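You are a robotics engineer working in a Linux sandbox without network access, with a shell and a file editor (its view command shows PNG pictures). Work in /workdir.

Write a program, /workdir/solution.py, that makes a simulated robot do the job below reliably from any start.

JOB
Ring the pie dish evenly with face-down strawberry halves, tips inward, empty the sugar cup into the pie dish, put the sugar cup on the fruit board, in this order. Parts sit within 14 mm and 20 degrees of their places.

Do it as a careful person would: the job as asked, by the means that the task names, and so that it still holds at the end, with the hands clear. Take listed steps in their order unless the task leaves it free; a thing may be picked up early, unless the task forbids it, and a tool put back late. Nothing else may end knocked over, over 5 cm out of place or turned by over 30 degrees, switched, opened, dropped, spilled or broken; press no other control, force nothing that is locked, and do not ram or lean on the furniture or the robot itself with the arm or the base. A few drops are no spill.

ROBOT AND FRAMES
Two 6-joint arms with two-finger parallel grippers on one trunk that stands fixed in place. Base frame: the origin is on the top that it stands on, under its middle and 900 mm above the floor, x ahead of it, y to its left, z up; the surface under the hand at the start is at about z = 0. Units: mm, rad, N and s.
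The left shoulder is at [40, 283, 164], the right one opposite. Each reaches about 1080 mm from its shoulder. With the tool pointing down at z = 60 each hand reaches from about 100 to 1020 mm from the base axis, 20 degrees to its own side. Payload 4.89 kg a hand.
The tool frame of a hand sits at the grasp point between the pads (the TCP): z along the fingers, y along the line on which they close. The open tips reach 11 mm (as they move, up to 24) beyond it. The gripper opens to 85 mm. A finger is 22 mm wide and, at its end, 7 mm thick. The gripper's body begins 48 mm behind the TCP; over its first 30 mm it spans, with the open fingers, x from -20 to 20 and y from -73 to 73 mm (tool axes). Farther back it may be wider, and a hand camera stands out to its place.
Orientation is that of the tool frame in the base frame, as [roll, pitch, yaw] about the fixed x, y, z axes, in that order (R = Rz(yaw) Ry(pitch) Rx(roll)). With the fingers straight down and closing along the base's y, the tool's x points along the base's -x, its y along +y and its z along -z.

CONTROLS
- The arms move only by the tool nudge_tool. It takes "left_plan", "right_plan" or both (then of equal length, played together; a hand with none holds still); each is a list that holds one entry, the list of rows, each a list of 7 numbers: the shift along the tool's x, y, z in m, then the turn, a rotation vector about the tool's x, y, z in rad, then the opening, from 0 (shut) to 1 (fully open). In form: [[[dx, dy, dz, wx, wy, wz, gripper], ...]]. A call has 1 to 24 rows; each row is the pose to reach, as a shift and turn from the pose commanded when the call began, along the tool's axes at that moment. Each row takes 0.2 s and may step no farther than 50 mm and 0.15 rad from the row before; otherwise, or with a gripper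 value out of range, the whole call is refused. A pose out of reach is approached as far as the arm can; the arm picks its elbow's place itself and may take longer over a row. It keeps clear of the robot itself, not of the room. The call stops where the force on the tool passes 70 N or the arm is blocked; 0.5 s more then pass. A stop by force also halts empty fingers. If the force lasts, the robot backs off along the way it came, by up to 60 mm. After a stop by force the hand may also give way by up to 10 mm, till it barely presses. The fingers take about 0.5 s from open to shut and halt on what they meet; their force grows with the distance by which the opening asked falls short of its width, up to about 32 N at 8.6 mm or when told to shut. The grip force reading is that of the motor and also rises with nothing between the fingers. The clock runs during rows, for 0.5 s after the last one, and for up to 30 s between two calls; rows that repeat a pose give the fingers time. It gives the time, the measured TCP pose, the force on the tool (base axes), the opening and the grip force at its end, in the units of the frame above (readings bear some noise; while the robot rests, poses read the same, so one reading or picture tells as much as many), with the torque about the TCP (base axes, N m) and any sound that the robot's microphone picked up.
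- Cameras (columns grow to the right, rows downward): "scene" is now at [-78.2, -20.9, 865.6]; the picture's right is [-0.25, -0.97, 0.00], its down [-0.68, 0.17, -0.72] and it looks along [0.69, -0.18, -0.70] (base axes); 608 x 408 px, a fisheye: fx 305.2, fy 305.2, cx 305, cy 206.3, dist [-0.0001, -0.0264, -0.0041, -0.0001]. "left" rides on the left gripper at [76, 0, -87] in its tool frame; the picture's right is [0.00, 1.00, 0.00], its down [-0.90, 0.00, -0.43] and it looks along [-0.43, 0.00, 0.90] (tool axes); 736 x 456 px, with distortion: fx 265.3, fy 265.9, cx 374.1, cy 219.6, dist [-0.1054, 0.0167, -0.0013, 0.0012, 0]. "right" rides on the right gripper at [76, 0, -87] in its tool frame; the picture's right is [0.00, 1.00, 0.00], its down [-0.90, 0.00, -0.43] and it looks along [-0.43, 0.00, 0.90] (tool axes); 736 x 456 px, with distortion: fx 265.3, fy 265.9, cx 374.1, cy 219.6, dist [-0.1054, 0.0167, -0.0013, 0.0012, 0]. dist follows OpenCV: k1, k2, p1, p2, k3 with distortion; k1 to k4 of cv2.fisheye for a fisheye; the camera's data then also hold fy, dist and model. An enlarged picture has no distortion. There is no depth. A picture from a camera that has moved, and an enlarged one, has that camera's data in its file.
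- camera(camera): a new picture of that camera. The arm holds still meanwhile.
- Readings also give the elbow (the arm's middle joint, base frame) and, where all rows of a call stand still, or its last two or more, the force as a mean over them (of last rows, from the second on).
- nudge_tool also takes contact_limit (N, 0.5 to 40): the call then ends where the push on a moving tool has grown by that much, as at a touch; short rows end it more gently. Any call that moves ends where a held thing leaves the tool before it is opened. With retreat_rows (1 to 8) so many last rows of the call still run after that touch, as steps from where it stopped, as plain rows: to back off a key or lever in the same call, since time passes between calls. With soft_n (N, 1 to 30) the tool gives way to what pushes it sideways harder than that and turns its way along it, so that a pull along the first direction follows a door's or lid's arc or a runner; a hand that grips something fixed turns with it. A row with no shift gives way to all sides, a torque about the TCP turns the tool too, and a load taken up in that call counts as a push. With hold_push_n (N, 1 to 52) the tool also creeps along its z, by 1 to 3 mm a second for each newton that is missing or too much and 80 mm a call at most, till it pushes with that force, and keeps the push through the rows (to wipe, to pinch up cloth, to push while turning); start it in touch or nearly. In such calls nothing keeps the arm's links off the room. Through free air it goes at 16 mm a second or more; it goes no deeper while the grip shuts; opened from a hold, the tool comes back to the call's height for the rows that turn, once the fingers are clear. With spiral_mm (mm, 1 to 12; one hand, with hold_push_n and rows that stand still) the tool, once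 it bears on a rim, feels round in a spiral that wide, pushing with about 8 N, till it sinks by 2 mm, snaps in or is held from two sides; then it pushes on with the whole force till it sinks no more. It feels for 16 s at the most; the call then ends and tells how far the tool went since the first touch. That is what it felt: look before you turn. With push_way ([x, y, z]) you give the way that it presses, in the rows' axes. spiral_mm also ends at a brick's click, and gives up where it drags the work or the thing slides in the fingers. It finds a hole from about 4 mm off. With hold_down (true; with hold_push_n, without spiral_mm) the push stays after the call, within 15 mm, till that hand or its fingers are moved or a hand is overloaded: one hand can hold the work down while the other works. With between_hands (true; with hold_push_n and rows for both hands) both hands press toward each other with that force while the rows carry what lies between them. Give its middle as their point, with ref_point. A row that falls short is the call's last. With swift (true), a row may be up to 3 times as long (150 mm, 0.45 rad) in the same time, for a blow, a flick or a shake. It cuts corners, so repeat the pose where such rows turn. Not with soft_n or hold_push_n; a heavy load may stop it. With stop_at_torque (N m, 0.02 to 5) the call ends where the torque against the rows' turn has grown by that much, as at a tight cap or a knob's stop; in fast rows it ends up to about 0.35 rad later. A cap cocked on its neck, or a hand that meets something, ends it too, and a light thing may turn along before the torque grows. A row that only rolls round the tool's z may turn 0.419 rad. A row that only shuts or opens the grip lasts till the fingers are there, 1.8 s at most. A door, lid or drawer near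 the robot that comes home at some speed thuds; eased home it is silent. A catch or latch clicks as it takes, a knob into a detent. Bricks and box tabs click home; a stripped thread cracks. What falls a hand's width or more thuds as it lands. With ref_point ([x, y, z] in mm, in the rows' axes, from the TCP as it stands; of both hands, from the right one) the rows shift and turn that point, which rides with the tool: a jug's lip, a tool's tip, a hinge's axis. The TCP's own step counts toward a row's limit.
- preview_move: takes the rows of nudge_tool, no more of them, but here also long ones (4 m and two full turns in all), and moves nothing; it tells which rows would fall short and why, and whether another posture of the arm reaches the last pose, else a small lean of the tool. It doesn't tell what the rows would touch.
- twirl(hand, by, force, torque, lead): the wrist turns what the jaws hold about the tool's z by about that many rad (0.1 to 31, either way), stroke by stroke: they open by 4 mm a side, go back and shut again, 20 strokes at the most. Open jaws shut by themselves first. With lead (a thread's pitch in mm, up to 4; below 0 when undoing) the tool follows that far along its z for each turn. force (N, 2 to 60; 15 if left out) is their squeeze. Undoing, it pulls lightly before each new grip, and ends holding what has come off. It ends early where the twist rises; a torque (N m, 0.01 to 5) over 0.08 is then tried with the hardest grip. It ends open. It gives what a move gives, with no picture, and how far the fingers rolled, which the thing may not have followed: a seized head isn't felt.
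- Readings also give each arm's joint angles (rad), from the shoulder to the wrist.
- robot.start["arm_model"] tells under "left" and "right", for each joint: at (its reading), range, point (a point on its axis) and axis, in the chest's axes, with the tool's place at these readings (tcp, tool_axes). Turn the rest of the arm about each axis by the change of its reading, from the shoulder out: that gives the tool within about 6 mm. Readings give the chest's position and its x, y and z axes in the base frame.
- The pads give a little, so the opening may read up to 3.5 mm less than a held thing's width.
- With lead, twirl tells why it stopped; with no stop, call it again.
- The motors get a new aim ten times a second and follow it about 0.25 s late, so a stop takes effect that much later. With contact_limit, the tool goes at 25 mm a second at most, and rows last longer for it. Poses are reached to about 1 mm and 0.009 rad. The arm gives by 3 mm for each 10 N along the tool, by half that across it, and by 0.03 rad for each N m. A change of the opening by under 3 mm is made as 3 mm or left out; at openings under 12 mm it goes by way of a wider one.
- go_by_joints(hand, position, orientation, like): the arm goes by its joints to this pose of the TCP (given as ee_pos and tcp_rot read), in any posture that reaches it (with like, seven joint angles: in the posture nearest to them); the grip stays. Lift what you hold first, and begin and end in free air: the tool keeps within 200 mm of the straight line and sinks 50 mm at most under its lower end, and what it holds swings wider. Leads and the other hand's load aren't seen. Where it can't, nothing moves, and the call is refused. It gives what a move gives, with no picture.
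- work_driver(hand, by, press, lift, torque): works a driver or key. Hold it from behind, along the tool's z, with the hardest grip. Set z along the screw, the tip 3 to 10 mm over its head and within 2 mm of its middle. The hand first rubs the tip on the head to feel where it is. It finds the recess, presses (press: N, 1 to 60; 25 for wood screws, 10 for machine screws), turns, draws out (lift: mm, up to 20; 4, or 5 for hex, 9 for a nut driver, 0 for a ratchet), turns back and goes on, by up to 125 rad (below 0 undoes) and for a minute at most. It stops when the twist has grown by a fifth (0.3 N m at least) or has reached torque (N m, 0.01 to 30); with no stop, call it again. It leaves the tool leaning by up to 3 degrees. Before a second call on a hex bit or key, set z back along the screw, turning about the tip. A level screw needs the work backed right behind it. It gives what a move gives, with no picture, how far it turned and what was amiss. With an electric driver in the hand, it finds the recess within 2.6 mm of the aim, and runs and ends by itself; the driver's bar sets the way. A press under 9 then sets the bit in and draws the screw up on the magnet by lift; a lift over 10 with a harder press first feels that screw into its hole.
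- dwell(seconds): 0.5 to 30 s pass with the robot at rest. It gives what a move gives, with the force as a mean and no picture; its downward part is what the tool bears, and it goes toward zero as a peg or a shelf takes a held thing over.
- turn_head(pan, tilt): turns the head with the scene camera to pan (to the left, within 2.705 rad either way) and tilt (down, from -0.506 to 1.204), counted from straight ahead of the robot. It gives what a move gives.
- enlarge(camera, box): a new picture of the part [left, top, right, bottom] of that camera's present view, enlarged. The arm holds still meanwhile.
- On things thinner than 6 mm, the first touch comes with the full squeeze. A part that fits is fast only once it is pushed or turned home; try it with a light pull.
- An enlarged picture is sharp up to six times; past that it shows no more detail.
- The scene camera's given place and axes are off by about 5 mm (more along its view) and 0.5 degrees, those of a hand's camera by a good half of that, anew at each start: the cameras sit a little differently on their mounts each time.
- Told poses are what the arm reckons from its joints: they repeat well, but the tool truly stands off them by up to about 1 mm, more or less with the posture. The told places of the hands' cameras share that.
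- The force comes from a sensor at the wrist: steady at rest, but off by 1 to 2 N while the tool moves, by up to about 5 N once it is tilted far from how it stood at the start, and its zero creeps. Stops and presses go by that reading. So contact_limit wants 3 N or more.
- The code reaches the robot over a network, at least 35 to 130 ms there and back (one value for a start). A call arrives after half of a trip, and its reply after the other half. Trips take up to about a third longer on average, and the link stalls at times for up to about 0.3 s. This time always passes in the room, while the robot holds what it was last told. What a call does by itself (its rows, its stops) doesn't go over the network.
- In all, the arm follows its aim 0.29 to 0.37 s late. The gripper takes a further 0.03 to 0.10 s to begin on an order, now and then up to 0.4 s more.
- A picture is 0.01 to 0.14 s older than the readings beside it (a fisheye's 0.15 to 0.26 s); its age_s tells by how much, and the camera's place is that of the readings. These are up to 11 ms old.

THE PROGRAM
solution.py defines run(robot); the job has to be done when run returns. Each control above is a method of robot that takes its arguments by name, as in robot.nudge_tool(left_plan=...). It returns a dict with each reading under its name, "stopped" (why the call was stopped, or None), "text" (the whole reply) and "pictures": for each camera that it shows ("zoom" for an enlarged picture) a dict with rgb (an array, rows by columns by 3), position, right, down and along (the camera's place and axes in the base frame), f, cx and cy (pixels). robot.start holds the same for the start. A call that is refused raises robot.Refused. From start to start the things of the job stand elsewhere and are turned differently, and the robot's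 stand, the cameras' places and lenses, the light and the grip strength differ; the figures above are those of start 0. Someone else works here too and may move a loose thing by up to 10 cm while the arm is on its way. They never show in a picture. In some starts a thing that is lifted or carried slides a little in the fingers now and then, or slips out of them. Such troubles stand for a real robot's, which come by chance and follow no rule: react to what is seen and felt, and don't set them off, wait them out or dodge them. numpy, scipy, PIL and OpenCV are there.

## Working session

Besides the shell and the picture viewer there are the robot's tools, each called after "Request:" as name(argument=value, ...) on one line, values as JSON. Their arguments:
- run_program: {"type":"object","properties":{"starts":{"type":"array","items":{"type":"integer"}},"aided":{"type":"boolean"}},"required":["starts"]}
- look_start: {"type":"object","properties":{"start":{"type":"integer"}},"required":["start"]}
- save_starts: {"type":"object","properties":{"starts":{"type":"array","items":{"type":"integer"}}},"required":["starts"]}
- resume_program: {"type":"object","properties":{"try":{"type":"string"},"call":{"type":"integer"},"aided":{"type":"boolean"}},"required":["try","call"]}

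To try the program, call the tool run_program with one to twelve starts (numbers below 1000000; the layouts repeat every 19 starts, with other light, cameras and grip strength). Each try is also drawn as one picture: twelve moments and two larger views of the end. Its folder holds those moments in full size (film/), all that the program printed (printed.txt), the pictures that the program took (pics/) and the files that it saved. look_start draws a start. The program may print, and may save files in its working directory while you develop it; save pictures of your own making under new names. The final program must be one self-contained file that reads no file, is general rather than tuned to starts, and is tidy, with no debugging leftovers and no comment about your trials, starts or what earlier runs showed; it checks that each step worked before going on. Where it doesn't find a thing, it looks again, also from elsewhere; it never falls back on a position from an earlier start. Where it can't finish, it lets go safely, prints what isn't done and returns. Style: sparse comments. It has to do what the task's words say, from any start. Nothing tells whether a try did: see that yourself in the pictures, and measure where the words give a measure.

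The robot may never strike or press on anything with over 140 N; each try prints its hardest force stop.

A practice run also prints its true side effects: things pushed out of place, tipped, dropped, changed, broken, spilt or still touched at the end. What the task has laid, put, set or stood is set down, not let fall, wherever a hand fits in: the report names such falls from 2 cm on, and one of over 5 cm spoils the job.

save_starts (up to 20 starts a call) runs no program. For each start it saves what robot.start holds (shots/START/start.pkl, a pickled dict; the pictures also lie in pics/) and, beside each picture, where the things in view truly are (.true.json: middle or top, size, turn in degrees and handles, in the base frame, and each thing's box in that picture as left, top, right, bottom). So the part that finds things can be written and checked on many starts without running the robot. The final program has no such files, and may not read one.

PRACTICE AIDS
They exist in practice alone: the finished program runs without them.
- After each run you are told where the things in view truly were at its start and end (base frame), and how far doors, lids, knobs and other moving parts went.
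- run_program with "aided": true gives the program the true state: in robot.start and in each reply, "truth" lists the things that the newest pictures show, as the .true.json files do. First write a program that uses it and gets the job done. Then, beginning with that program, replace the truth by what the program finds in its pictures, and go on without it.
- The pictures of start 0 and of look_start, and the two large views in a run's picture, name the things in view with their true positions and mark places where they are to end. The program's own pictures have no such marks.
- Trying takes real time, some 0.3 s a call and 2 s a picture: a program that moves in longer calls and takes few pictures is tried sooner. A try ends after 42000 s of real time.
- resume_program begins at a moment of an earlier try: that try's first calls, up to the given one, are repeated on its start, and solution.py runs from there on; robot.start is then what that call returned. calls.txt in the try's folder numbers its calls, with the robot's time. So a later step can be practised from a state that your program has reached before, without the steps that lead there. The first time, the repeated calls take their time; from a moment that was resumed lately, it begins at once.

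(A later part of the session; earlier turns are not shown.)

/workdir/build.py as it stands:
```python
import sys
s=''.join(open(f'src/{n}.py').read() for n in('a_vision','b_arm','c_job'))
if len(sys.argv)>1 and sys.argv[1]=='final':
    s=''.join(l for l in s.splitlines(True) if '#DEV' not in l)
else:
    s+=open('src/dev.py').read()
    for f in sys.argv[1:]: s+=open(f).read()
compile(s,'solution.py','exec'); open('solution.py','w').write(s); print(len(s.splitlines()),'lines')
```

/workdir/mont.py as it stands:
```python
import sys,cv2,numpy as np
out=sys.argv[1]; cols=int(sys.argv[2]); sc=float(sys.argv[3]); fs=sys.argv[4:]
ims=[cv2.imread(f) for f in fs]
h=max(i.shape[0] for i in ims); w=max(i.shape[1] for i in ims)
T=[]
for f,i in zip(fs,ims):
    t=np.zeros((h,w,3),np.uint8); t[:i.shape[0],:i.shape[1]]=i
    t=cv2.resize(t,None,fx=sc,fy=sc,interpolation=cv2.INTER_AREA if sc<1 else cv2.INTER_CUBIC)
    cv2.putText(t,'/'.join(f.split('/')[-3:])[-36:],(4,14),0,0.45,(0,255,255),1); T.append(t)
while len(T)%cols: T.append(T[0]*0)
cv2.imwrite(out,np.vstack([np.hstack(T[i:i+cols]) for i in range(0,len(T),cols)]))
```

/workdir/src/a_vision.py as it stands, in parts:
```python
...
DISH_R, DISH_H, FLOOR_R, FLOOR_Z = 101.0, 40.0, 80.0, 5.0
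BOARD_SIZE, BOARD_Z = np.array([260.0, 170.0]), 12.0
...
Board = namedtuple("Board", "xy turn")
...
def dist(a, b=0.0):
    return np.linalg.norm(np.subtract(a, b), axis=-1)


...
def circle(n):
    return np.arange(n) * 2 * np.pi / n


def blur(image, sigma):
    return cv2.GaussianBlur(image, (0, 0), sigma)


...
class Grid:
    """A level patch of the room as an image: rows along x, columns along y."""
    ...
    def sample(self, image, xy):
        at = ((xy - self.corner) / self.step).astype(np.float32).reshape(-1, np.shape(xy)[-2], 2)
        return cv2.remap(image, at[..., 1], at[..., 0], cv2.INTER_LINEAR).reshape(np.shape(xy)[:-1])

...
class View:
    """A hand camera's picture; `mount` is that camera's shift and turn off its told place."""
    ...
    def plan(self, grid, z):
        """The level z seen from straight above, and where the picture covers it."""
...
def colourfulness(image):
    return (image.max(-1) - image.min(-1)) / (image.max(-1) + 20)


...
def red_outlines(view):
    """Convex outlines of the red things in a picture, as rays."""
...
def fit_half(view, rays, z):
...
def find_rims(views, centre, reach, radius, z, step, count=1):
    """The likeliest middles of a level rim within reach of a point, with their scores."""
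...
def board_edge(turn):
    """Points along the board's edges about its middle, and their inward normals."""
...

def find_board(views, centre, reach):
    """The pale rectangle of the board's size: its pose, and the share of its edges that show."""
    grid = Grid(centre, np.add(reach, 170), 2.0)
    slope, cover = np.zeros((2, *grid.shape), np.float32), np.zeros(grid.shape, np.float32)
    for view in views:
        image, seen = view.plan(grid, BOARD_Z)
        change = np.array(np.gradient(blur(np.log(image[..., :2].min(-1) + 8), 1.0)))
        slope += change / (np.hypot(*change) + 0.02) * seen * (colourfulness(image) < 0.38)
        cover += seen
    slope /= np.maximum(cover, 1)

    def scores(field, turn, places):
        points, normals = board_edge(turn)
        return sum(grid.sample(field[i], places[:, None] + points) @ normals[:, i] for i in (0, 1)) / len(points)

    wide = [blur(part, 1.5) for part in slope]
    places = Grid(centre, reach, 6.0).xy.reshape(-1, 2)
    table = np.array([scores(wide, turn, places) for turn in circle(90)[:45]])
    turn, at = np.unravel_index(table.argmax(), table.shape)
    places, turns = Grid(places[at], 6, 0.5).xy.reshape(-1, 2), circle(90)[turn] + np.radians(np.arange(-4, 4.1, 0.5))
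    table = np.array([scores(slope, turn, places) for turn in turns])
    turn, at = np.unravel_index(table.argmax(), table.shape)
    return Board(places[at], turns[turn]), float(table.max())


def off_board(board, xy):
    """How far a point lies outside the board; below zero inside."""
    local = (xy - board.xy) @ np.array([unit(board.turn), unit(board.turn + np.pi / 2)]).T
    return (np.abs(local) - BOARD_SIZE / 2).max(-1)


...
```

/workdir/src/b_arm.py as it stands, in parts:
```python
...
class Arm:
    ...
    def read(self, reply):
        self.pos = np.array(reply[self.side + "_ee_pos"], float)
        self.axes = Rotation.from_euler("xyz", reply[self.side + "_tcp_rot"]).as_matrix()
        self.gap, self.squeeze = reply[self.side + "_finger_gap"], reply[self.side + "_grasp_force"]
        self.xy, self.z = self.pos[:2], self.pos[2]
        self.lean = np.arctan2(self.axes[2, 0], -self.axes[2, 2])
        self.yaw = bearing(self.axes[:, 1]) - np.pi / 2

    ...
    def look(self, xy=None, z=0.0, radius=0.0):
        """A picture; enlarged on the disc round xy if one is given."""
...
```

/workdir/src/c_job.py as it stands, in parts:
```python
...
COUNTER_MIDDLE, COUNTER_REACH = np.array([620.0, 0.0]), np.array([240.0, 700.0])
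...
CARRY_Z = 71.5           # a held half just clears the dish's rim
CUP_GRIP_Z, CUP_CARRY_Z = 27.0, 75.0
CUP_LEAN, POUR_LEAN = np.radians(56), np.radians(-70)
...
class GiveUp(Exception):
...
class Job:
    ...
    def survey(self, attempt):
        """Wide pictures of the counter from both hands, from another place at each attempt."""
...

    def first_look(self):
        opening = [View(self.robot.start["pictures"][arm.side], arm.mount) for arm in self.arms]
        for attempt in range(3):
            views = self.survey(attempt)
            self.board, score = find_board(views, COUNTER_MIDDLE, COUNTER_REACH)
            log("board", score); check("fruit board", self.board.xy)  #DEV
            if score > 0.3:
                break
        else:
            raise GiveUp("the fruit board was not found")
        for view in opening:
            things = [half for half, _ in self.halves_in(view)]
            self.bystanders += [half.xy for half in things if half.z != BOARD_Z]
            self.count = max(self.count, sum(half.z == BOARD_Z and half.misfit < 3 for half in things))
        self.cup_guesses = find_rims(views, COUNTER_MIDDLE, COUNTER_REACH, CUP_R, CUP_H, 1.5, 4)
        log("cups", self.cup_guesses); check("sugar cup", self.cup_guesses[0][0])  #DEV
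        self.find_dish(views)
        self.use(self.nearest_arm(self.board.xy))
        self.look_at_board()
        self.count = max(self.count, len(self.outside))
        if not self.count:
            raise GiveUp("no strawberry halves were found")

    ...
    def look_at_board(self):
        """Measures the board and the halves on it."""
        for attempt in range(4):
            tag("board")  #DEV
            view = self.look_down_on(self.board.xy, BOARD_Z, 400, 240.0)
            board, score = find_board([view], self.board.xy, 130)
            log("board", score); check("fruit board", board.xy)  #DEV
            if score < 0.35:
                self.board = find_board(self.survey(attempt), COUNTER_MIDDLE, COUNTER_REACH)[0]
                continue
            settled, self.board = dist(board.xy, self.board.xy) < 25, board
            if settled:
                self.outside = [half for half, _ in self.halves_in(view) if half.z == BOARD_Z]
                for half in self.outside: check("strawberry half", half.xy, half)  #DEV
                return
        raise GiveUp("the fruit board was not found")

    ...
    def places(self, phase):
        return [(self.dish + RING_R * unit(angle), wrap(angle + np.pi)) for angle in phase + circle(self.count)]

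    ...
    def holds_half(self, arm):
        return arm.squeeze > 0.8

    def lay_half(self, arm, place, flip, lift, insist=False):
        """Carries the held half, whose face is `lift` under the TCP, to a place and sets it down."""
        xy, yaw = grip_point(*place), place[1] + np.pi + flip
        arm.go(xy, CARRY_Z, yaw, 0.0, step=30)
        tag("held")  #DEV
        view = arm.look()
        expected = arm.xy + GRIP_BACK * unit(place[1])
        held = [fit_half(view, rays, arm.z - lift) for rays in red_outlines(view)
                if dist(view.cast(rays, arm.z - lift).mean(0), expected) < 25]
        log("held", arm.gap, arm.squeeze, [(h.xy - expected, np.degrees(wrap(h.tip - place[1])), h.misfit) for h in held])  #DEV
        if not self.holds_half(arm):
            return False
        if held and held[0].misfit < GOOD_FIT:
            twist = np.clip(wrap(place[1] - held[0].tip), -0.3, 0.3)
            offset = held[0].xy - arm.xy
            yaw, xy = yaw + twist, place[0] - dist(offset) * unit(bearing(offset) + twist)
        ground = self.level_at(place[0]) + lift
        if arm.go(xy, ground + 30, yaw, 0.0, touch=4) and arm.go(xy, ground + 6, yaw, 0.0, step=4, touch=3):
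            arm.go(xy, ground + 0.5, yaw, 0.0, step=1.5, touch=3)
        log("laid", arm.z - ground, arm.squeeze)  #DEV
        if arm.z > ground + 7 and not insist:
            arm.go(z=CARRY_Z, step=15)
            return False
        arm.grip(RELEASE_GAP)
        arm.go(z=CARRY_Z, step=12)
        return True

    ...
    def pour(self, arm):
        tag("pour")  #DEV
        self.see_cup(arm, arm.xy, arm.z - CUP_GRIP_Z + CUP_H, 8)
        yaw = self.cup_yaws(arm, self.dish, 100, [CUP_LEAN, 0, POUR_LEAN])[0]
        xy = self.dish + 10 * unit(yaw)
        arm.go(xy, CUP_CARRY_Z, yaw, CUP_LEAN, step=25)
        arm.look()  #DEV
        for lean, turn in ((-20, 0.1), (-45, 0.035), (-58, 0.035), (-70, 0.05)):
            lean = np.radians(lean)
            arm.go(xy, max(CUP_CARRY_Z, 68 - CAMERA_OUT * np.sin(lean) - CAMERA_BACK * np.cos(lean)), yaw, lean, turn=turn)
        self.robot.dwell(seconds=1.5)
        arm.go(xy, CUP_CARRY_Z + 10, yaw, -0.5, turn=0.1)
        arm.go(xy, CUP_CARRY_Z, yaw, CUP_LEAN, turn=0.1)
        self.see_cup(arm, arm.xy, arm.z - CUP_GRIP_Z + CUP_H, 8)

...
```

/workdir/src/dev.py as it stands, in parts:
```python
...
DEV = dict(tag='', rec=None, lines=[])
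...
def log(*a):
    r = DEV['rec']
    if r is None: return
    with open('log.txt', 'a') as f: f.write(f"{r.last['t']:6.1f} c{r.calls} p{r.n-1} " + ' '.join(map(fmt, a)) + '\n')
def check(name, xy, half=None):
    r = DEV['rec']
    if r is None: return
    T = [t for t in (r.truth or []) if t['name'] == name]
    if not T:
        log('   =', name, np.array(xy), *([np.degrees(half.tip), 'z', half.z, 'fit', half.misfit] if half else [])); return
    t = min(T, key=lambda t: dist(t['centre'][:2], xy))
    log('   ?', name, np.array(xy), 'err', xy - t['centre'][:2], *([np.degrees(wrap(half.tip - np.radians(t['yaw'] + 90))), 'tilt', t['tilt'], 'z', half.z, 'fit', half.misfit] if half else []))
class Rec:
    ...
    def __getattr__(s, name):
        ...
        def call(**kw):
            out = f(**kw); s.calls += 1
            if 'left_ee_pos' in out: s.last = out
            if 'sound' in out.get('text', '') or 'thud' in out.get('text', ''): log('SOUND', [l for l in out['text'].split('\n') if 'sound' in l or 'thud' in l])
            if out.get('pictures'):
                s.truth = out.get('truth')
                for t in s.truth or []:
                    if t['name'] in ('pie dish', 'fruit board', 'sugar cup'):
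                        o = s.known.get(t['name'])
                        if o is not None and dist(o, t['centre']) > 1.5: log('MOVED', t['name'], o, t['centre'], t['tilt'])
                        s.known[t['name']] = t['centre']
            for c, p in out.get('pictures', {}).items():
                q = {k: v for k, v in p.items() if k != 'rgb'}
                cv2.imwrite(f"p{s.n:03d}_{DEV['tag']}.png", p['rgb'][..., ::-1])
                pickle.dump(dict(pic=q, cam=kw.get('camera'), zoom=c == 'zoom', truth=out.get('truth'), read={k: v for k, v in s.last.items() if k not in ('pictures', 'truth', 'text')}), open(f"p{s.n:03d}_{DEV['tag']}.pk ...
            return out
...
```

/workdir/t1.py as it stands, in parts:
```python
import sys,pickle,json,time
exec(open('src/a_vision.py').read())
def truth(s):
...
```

```bash
cd /workdir; cat runs/007_start4/log.txt | cut -c1-200; echo; grep -v '? strawberry' runs/007_start0/log.txt | cut -c1-170 | head -120; grep '? strawberry' runs/007_start0/log.txt | tail -18
```

```text
   3.2 c6 p3 board 0.652
   3.2 c6 p3    ? fruit board [ 668. -669.] err [  13. -626.]
   3.2 c6 p3 cups (([ 627.5 -505. ] 1.2) ([468.5 195.5] 0.729) ([560. 653.] 0.713) ([ 726.5 -587.5] 0.698))
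   3.2 c6 p3    ? sugar cup [ 627.5 -505. ] err [-3.5 -2. ]
   3.2 c6 p3 dishes (([ 650. -334.] 1.1) ([683. 608.] 0.853) ([681.5 665. ] 0.762))
   3.2 c6 p3    ? pie dish [ 650. -334.] err [-6. -1.]
  19.5 c9 p4 dish 1.8
  19.5 c9 p4    ? pie dish [ 652.2 -336. ] err [-3.8 -3. ]
  23.4 c11 p5 board 0.744
  23.4 c11 p5    ? fruit board [ 664. -662.] err [   9. -619.]

   3.5 c6 p3 board 0.875
   3.5 c6 p3    ? fruit board [615.  192.5] err [-5.  -0.5]
   3.5 c6 p3 cups (([ 630.5 -305.5] 0.981) ([587. 254.] 0.8) ([ 605. -688.] 0.739) ([570.5 200. ] 0.738))
   3.5 c6 p3    ? sugar cup [ 630.5 -305.5] err [-3.5 -1.5]
   3.5 c6 p3 dishes (([ 608.  -107.5] 1.2) ([ 392.  -431.5] 0.78) ([ 392. -457.] 0.695))
   3.5 c6 p3    ? pie dish [ 608.  -107.5] err [-6.   2.5]
  21.0 c9 p4 dish 1.8
  21.0 c9 p4    ? pie dish [ 610.9 -110.9] err [-3.1 -0.9]
  27.7 c12 p5 board 0.87
  27.7 c12 p5    ? fruit board [614.5 191.5] err [-5.5 -1.5]
  39.8 c18 p8 calib left 20 0.385 [0.1 3.  3. ] [-0.1  0.  -0. ]
  42.6 c20 p9 dish 1.7
  42.6 c20 p9    ? pie dish [ 613.8 -112.2] err [-0.2 -2.2]
  42.6 c20 p9 move left [626.1  92.8] -> [663.8 -94.7] flip 0
  52.4 c26 p10 stopped [638.1  95.   33.4] stopped in row 6 (left hand): the force on the tool changed by as much as was asked; the commanded pose now li
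  52.4 c26 p10 touch -0.3
  54.7 c28 p10 grip 34.5 35.1 2.8
  56.5 c29 p10 grip 33.2 34.7 4.3
  60.1 c32 p11 held 34.7 4.5 (([-0.2  0.1] 1 0.563))
  65.3 c35 p11 laid 0.8 4.6
  70.6 c40 p12 dish 1.6
  70.6 c40 p12    ? pie dish [ 613.2 -111.4] err [-0.8 -1.4]
  70.6 c40 p12 move left [567.7 138.3] -> [ 574.2 -147.3] flip 0
  83.5 c47 p13 stopped [564.9 136.7  33.6] stopped in row 6 (left hand): the force on the tool changed by as much as was asked; the commanded pose now li
  83.5 c47 p13 touch -0.1
  85.9 c49 p13 grip 34.5 35.5 1.4
  87.7 c50 p13 grip 33.2 34.7 4.1
  92.0 c53 p14 held 34.7 3.9 (([-0.1  0.5] 0.807 0.686))
  97.2 c56 p14 laid 0.2 4.1
 102.5 c61 p15 dish 1.7
 102.5 c61 p15    ? pie dish [ 614.7 -111.3] err [ 0.7 -1.3]
 102.5 c61 p15 move left [570.2 204.7] -> [ 658.3 -141.4] flip 0
 112.7 c67 p16 stopped [581.4 201.   33.4] stopped in row 6 (left hand): the force on the tool changed by as much as was asked; the commanded pose now li
 112.7 c67 p16 touch -0.3
 115.0 c69 p16 grip 34.5 35.1 1.6
 116.8 c70 p16 grip 33.2 34.7 4.1
 121.3 c73 p17 held 34.7 4.0 (([ 0.  -0.2] -0.219 0.603))
 126.5 c76 p17 laid -0.1 3.8
 131.9 c81 p18 dish 1.7
 131.9 c81 p18    ? pie dish [ 614.1 -110.5] err [ 0.1 -0.5]
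 131.9 c81 p18 move left [670.4 276.8] -> [ 617.8 -163.4] flip 0
 140.9 c87 p19 stopped [681.4 272.7  33.6] stopped in row 6 (left hand): the force on the tool changed by as much as was asked; the commanded pose now li
 140.9 c87 p19 touch -0.1
 143.2 c89 p19 grip 34.5 35.1 1.8
 144.8 c90 p19 grip 33.2 34.7 4.1
 150.0 c93 p20 held 34.7 4.2 (([-0.1  0.1] 0.357 0.922))
 155.1 c96 p20 laid 0.2 4.0
 160.4 c101 p21 dish 1.7
 160.4 c101 p21    ? pie dish [ 614.2 -110.4] err [ 0.2 -0.4]
 160.4 c101 p21 move left [654.7 212.5] -> [633.7 -61.1] flip 0
 169.5 c107 p22 stopped [666.4 210.6  33.5] stopped in row 6 (left hand): the force on the tool changed by as much as was asked; the commanded pose now li
 169.5 c107 p22 touch -0.2
 171.9 c109 p22 grip 34.5 35.1 2.4
 173.7 c110 p22 grip 33.2 34.7 4.7
 178.2 c113 p23 held 34.7 4.5 (([-0.4 -0.8] 0.0422 0.703))
 183.4 c116 p23 laid 0.4 4.3
 188.8 c121 p24 dish 1.6
 188.8 c121 p24    ? pie dish [ 613.6 -111.7] err [-0.4 -1.7]
 188.8 c121 p24 move left [597.5 261.3] -> [ 561.2 -103.9] flip 3.1
 197.1 c127 p26 dish 1.6
 197.1 c127 p26    ? pie dish [ 613.7 -111.6] err [-0.3 -1.6]
 200.1 c129 p27 board 0.852
 200.1 c129 p27    ? fruit board [619.  192.5] err [-1.  -0.5]
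 200.1 c129 p27 move left [579.5 172.6] -> [ 561.3 -103.7] flip 0
 213.1 c136 p28 stopped [571.7 171.6  33.5] stopped in row 6 (left hand): the force on the tool changed by as much as was asked; the commanded pose now li
 213.1 c136 p28 touch -0.2
 215.5 c138 p28 grip 34.5 35.1 1.3
 217.2 c139 p28 grip 33.2 34.7 3.9
 221.4 c142 p29 held 34.7 4.0 (([0.  0.4] -1.5 0.548))
 226.5 c145 p29 laid 0.4 3.9
 231.7 c150 p30 dish 1.7
 231.7 c150 p30    ? pie dish [ 613.8 -111.5] err [-0.2 -1.5]
 231.7 c150 p30 move left [657.7 149.6] -> [587.2 -65.6] flip 3.1
 242.8 c156 p31 stopped [651.  153.4  33.5] stopped in row 6 (left hand): the force on the tool changed by as much as was asked; the commanded pose now li
 242.8 c156 p31 touch -0.2
 245.2 c158 p31 grip 34.5 35.1 1.9
 246.9 c159 p31 grip 33.2 34.7 3.8
 250.7 c162 p32 held 34.7 4.7 (([-0.  1.] 1.9 0.629))
 255.7 c165 p32 laid 0.8 3.9
 261.3 c170 p33 dish 1.6
 261.3 c170 p33    ? pie dish [ 613.9 -110.7] err [-0.1 -0.7]
 264.5 c172 p34 board 0.896
 264.5 c172 p34    ? fruit board [619.5 192. ] err [-0.5 -1. ]
 271.9 c175 p35 cup 1.5 0.0704
 271.9 c175 p35    ? sugar cup [ 632.2 -305. ] err [-1.8 -1. ]
 278.4 c178 p35 cupgrip 45.2 31.4
 280.0 c180 p35 MOVED sugar cup (634.0 -304.0 17.0) (633.0 -304.0 65.0) 1
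 280.0 c180 p36 cup 1.3 0.0768
 280.0 c180 p36    ? sugar cup [ 629.9 -305.4] err [-3.1 -1.4]
 282.6 c182 p36 MOVED sugar cup (633.0 -304.0 65.0) (615.0 -119.0 65.0) 1
 301.9 c190 p37 MOVED sugar cup (615.0 -119.0 65.0) (614.0 -120.0 66.0) 1
 301.9 c190 p38 cup 1.4 0.00295
 301.9 c190 p38    ? sugar cup [ 612.5 -118.2] err [-1.5  1.8]
 305.5 c192 p38 MOVED sugar cup (614.0 -120.0 66.0) (617.0 193.0 65.0) 1
 305.5 c192 p39 board 0.383
 305.5 c192 p39    ? fruit board [670.5 230.5] err [50.5 37.5]
 310.8 c194 p39 stopped [620.1 192.4  39.1] stopped in row 9 (right hand): the force on the tool changed by as much as was asked; the commanded pose now l
 310.8 c194 p39 stood 0.1
 313.9 c197 p39 MOVED sugar cup (617.0 193.0 65.0) (620.0 193.0 29.0) 0
 313.9 c197 p40 cup 1.7 0.00621
 313.9 c197 p40    ? sugar cup [617.2 192.9] err [-2.8 -0.1]
 316.8 c199 p41 dish 1.8
 316.8 c199 p41    ? pie dish [ 611.9 -107.8] err [-2.1  2.2]
 231.7 c150 p30    ? strawberry half [633.6 -61.9] err [-0.4 -0.9] -1.2 tilt 0 z 5.0 fit 0.16
 231.7 c150 p30    ? strawberry half [ 657.4 -140.9] err [-1.6 -0.9] 1.4 tilt 0 z 5.0 fit 0.235
 231.7 c150 p30    ? strawberry half [663.8 -96. ] err [-1.2 -1. ] 0.169 tilt 0 z 5.0 fit 0.383
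 238.3 c153 p31    ? strawberry half [657.9 150.3] err [-0.1  0.3] -0.526 tilt 0 z 12.0 fit 0.421
 261.3 c170 p33    ? strawberry half [ 618.7 -163.5] err [-0.3 -0.5] -0.0776 tilt 0 z 5.0 fit 0.258
 261.3 c170 p33    ? strawberry half [ 658.3 -140.8] err [-0.7 -0.8] 1.4 tilt 0 z 5.0 fit 0.227
 261.3 c170 p33    ? strawberry half [ 575.1 -147.1] err [-0.9 -0.1] 0.273 tilt 0 z 5.0 fit 0.257
 261.3 c170 p33    ? strawberry half [664.6 -95.9] err [-0.4 -0.9] 0.382 tilt 0 z 5.0 fit 0.246
 261.3 c170 p33    ? strawberry half [ 562.4 -103.9] err [-0.6  0.1] -1.3 tilt 0 z 5.0 fit 0.285
 261.3 c170 p33    ? strawberry half [634.  -61.8] err [-0.  -0.8] 0.164 tilt 0 z 5.0 fit 0.246
 261.3 c170 p33    ? strawberry half [587.7 -67.1] err [ 0.7 -1.1] -1.5 tilt 0 z 5.0 fit 0.367
 316.8 c199 p41    ? strawberry half [ 616.9 -161.4] err [-2.1  1.6] -0.162 tilt 0 z 5.0 fit 0.278
 316.8 c199 p41    ? strawberry half [ 656.9 -138.2] err [-2.1  1.8] 1.7 tilt 0 z 5.0 fit 0.197
 316.8 c199 p41    ? strawberry half [ 572.5 -144.9] err [-3.5  2.1] 0.107 tilt 0 z 5.0 fit 0.322
 316.8 c199 p41    ? strawberry half [663.2 -92.6] err [-1.8  2.4] 0.675 tilt 0 z 5.0 fit 0.228
 316.8 c199 p41    ? strawberry half [ 559.5 -101.1] err [-3.5  2.9] -1.1 tilt 0 z 5.0 fit 0.286
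 316.8 c199 p41    ? strawberry half [632.2 -58.2] err [-1.8  2.8] 0.121 tilt 0 z 5.0 fit 0.258
 316.8 c199 p41    ? strawberry half [585.  -63.6] err [-2.   2.4] -0.818 tilt 0 z 5.0 fit 0.333
```

View /workdir/runs/007_start0/film.png

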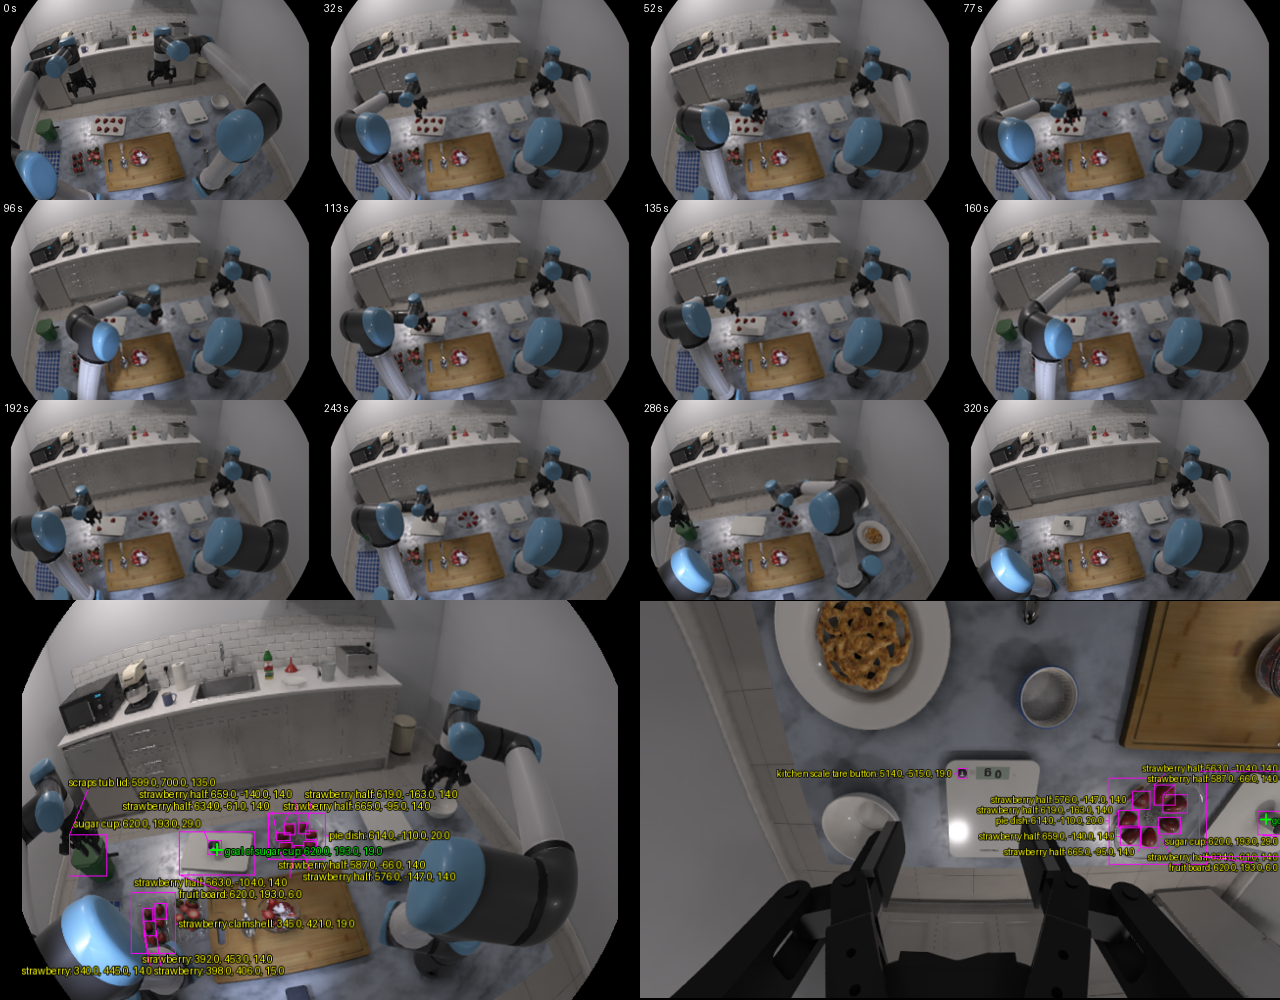

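```bash
cd /workdir; python3 mont.py pics/a.png 3 0.7 runs/007_start4/p00[0-3]*.png runs/007_start0/p0{11,14,20,29,32,35,37,38,39,40,41}_*.png
```

```text
(no output)
```

View /workdir/pics/a.png

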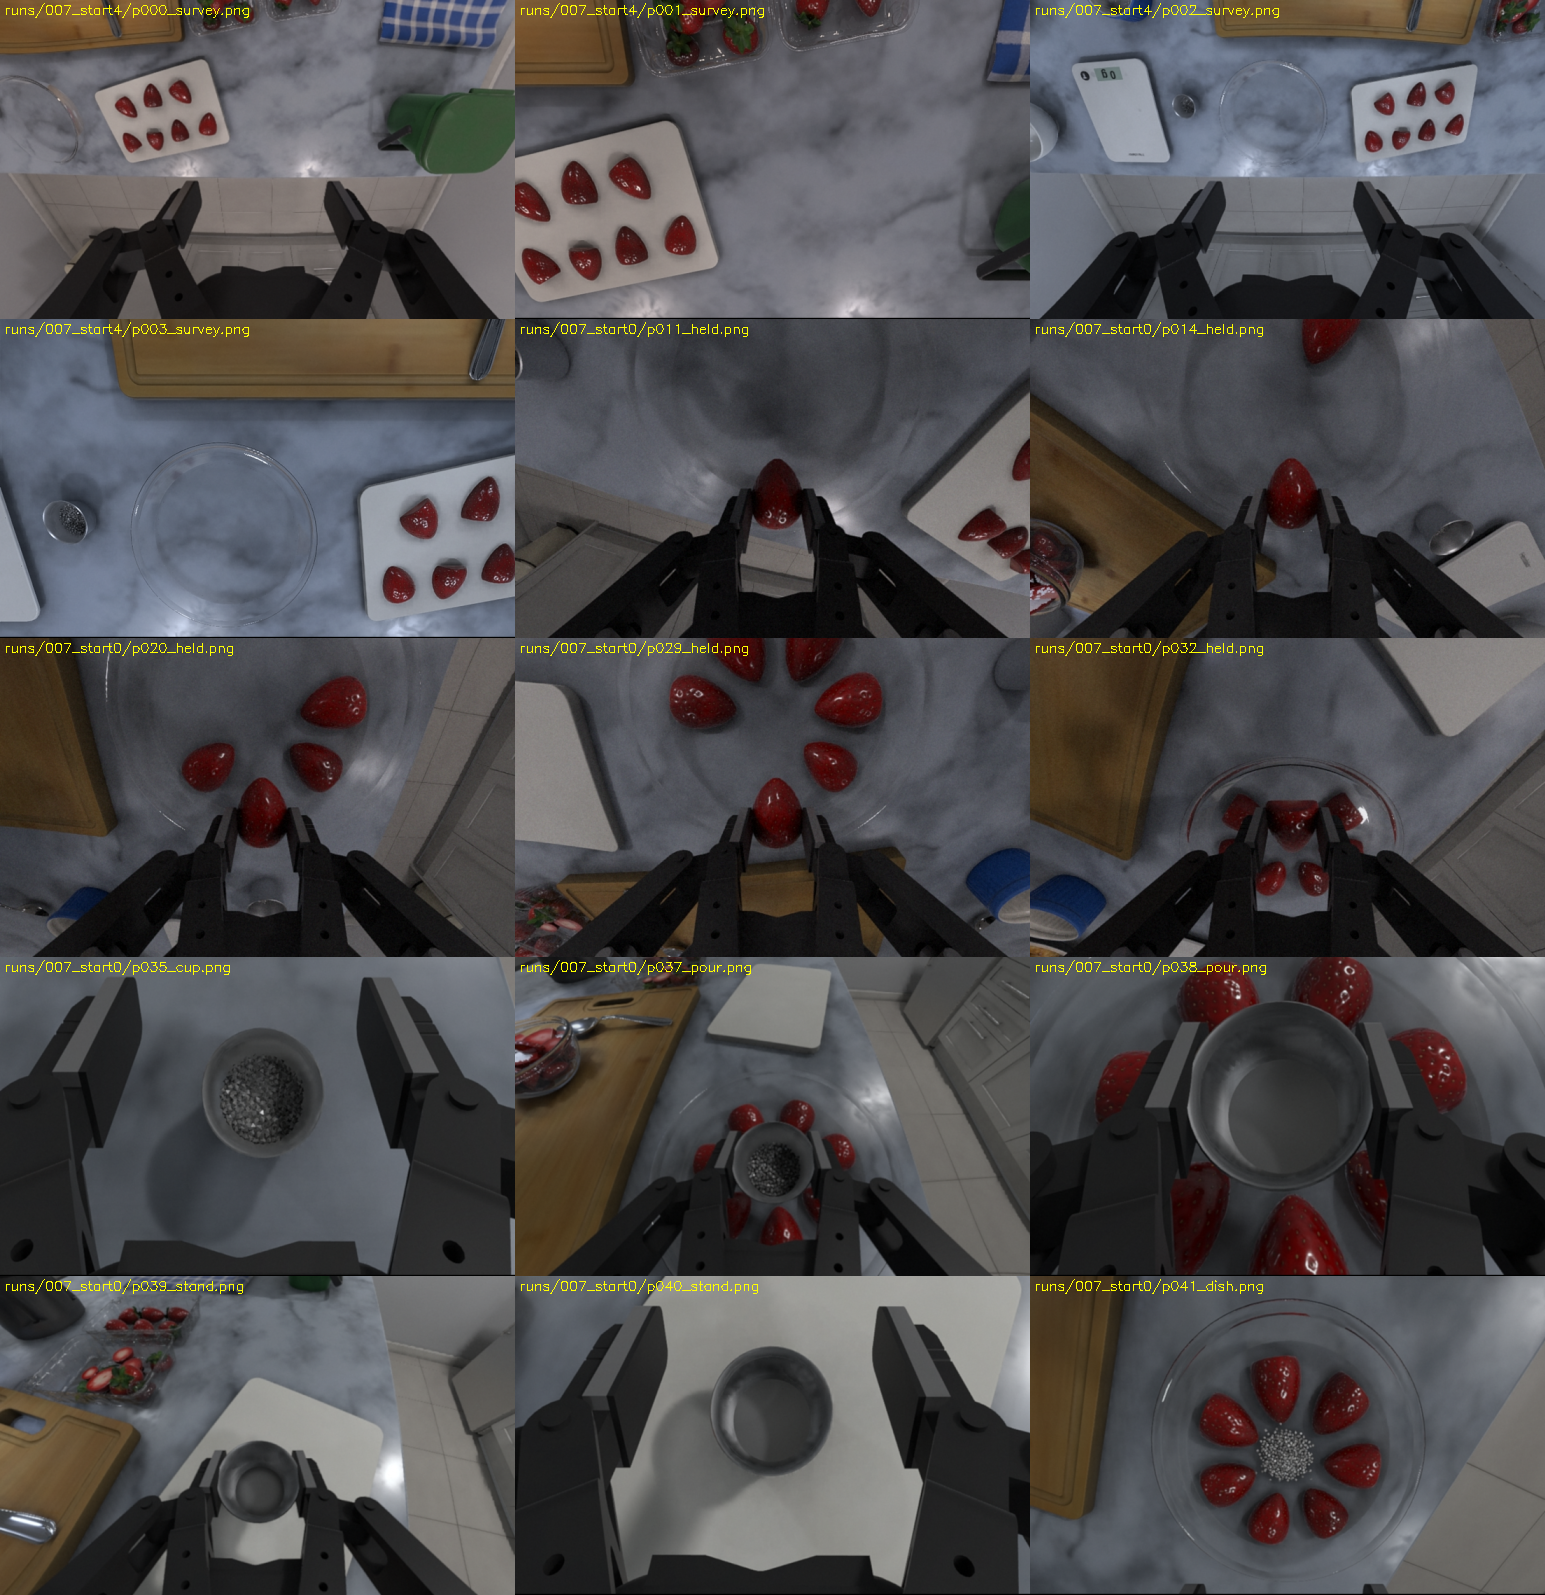

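```bash
cd /workdir; python3 - <<'E'
s=open('src/a_vision.py').read()
a=s.index('def find_board'); b=s.index('def off_board')
s=s[:a]+'''def find_board(view, centre, reach, turns=circle(90)[:45]):
    """The pale rectangle of the board's size near a point: its pose, and how well its edges show."""
    grid = Grid(centre, reach + 170, 1.5)
    image, seen = view.plan(grid, BOARD_Z)
    grey = image[..., :2].min(-1)
    hand = cv2.dilate((image.max(-1) < 0.25 * np.percentile(view.rgb, 80)).astype(np.uint8), np.ones((5, 5)))
    seen = (seen & (hand == 0)).astype(np.float32)
    change = np.array(np.gradient(blur(np.log(grey + 8), 1.2)))
    slope = change / (np.hypot(*change) + 0.015) * seen * (colourfulness(image) < 0.38)

    def best(field, places, turns):
        table = []
        for turn in turns:
            points, normals = board_edge(turn)
            points = places[:, None] + points
            total = sum(grid.sample(field[i], points) @ normals[:, i] for i in (0, 1))
            table.append(total / np.maximum(grid.sample(seen, points).sum(1) + 10, 0.45 * len(normals)))
        turn, at = np.unravel_index(np.argmax(table), np.shape(table))
        return Board(places[at], turns[turn]), float(np.max(table))

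    rough, _ = best([blur(part, 2) for part in slope], Grid(centre, reach, 6.0).xy.reshape(-1, 2), turns)
    return best(slope, Grid(rough.xy, 6, 0.5).xy.reshape(-1, 2), rough.turn + np.radians(np.arange(-4, 4.1, 0.5)))


'''+s[b:]
open('src/a_vision.py','w').write(s)

s=open('src/c_job.py').read()
a=s.index('    def first_look'); b=s.index('        for view in opening:')
s=s[:a]+'''    def find_laden_board(self):
        """Finds the board by the halves on it; gives the pictures in which it was found."""
        for attempt in range(3):
            views = self.survey(attempt)
            fits = [fit_half(view, rays, BOARD_Z) for view in views for rays in red_outlines(view)]
            spots = np.array([half.xy for half in fits if half.misfit < 1.6]).reshape(-1, 2)
            while len(spots):
                near = dist(spots[:, None], spots) < 130
                group = near[near.sum(1).argmax()]
                self.board, score = max((find_board(view, spots[group].mean(0), 90) for view in views[::2]),
                                        key=lambda found: found[1])
                log("board", score); check("fruit board", self.board.xy)  #DEV
                if score > 0.5 and (off_board(self.board, spots[group]) < 0).mean() > 0.5:
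                    return views
                spots = spots[~group]
        raise GiveUp("the fruit board was not found")

    def first_look(self):
        opening = [View(self.robot.start["pictures"][arm.side], arm.mount) for arm in self.arms]
        views = self.find_laden_board()
'''+s[b:]
s=s.replace('find_board([view], self.board.xy, 130)\n            log("board", score); check("fruit board", board.xy)  #DEV\n            if score < 0.35:\n                self.board = find_board(self.survey(attempt), COUNTER_MIDDLE, COUNTER_REACH)[0]\n',
 'find_board(view, self.board.xy, 130)\n            log("board", score); check("fruit board", board.xy)  #DEV\n            if score < 0.5:\n                self.board = max((find_board(wide, self.board.xy, 200) for wide in self.survey(attempt)[::2]),\n                                 key=lambda found: found[1])[0]\n')
s=s.replace('''        board, score = find_board([view], self.board.xy, 130)
''','''        board, score = find_board(view, self.board.xy, 6, [self.board.turn])
''')
s=s.replace('''        if not self.holds_half(arm):
            return False
''','''        log("heldrim", flip, [(p - self.dish, sc) for p, sc in find_rims([view], self.dish, 110, DISH_R - 1.5, DISH_H - 1, 1.0, 2)])  #DEV
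        if not self.holds_half(arm):
            return False
''')
s=s.replace('''        arm.look()  #DEV
''','''        view = arm.look(); log("pourrim", [(p - self.dish, sc) for p, sc in find_rims([view], self.dish, 110, DISH_R - 1.5, DISH_H - 1, 1.0, 2)])  #DEV
''')
s=s.replace('CUP_GRIP_Z, CUP_CARRY_Z = 27.0, 75.0','CUP_GRIP_Z, CUP_CARRY_Z = 30.0, 77.0')
open('src/c_job.py','w').write(s)
s=open('src/dev.py').read()
s=s.replace("""                        s.known[t['name']] = t['centre']
""","""                        s.known[t['name']] = t['centre']
                for t in s.truth or []:
                    if t['name'] == 'strawberry half' and t['tilt'] > 6: log('TILTED', t['centre'], t['tilt'], t['yaw'])
""")
open('src/dev.py','w').write(s)
E
python3 build.py
```

```text
909 lines
```

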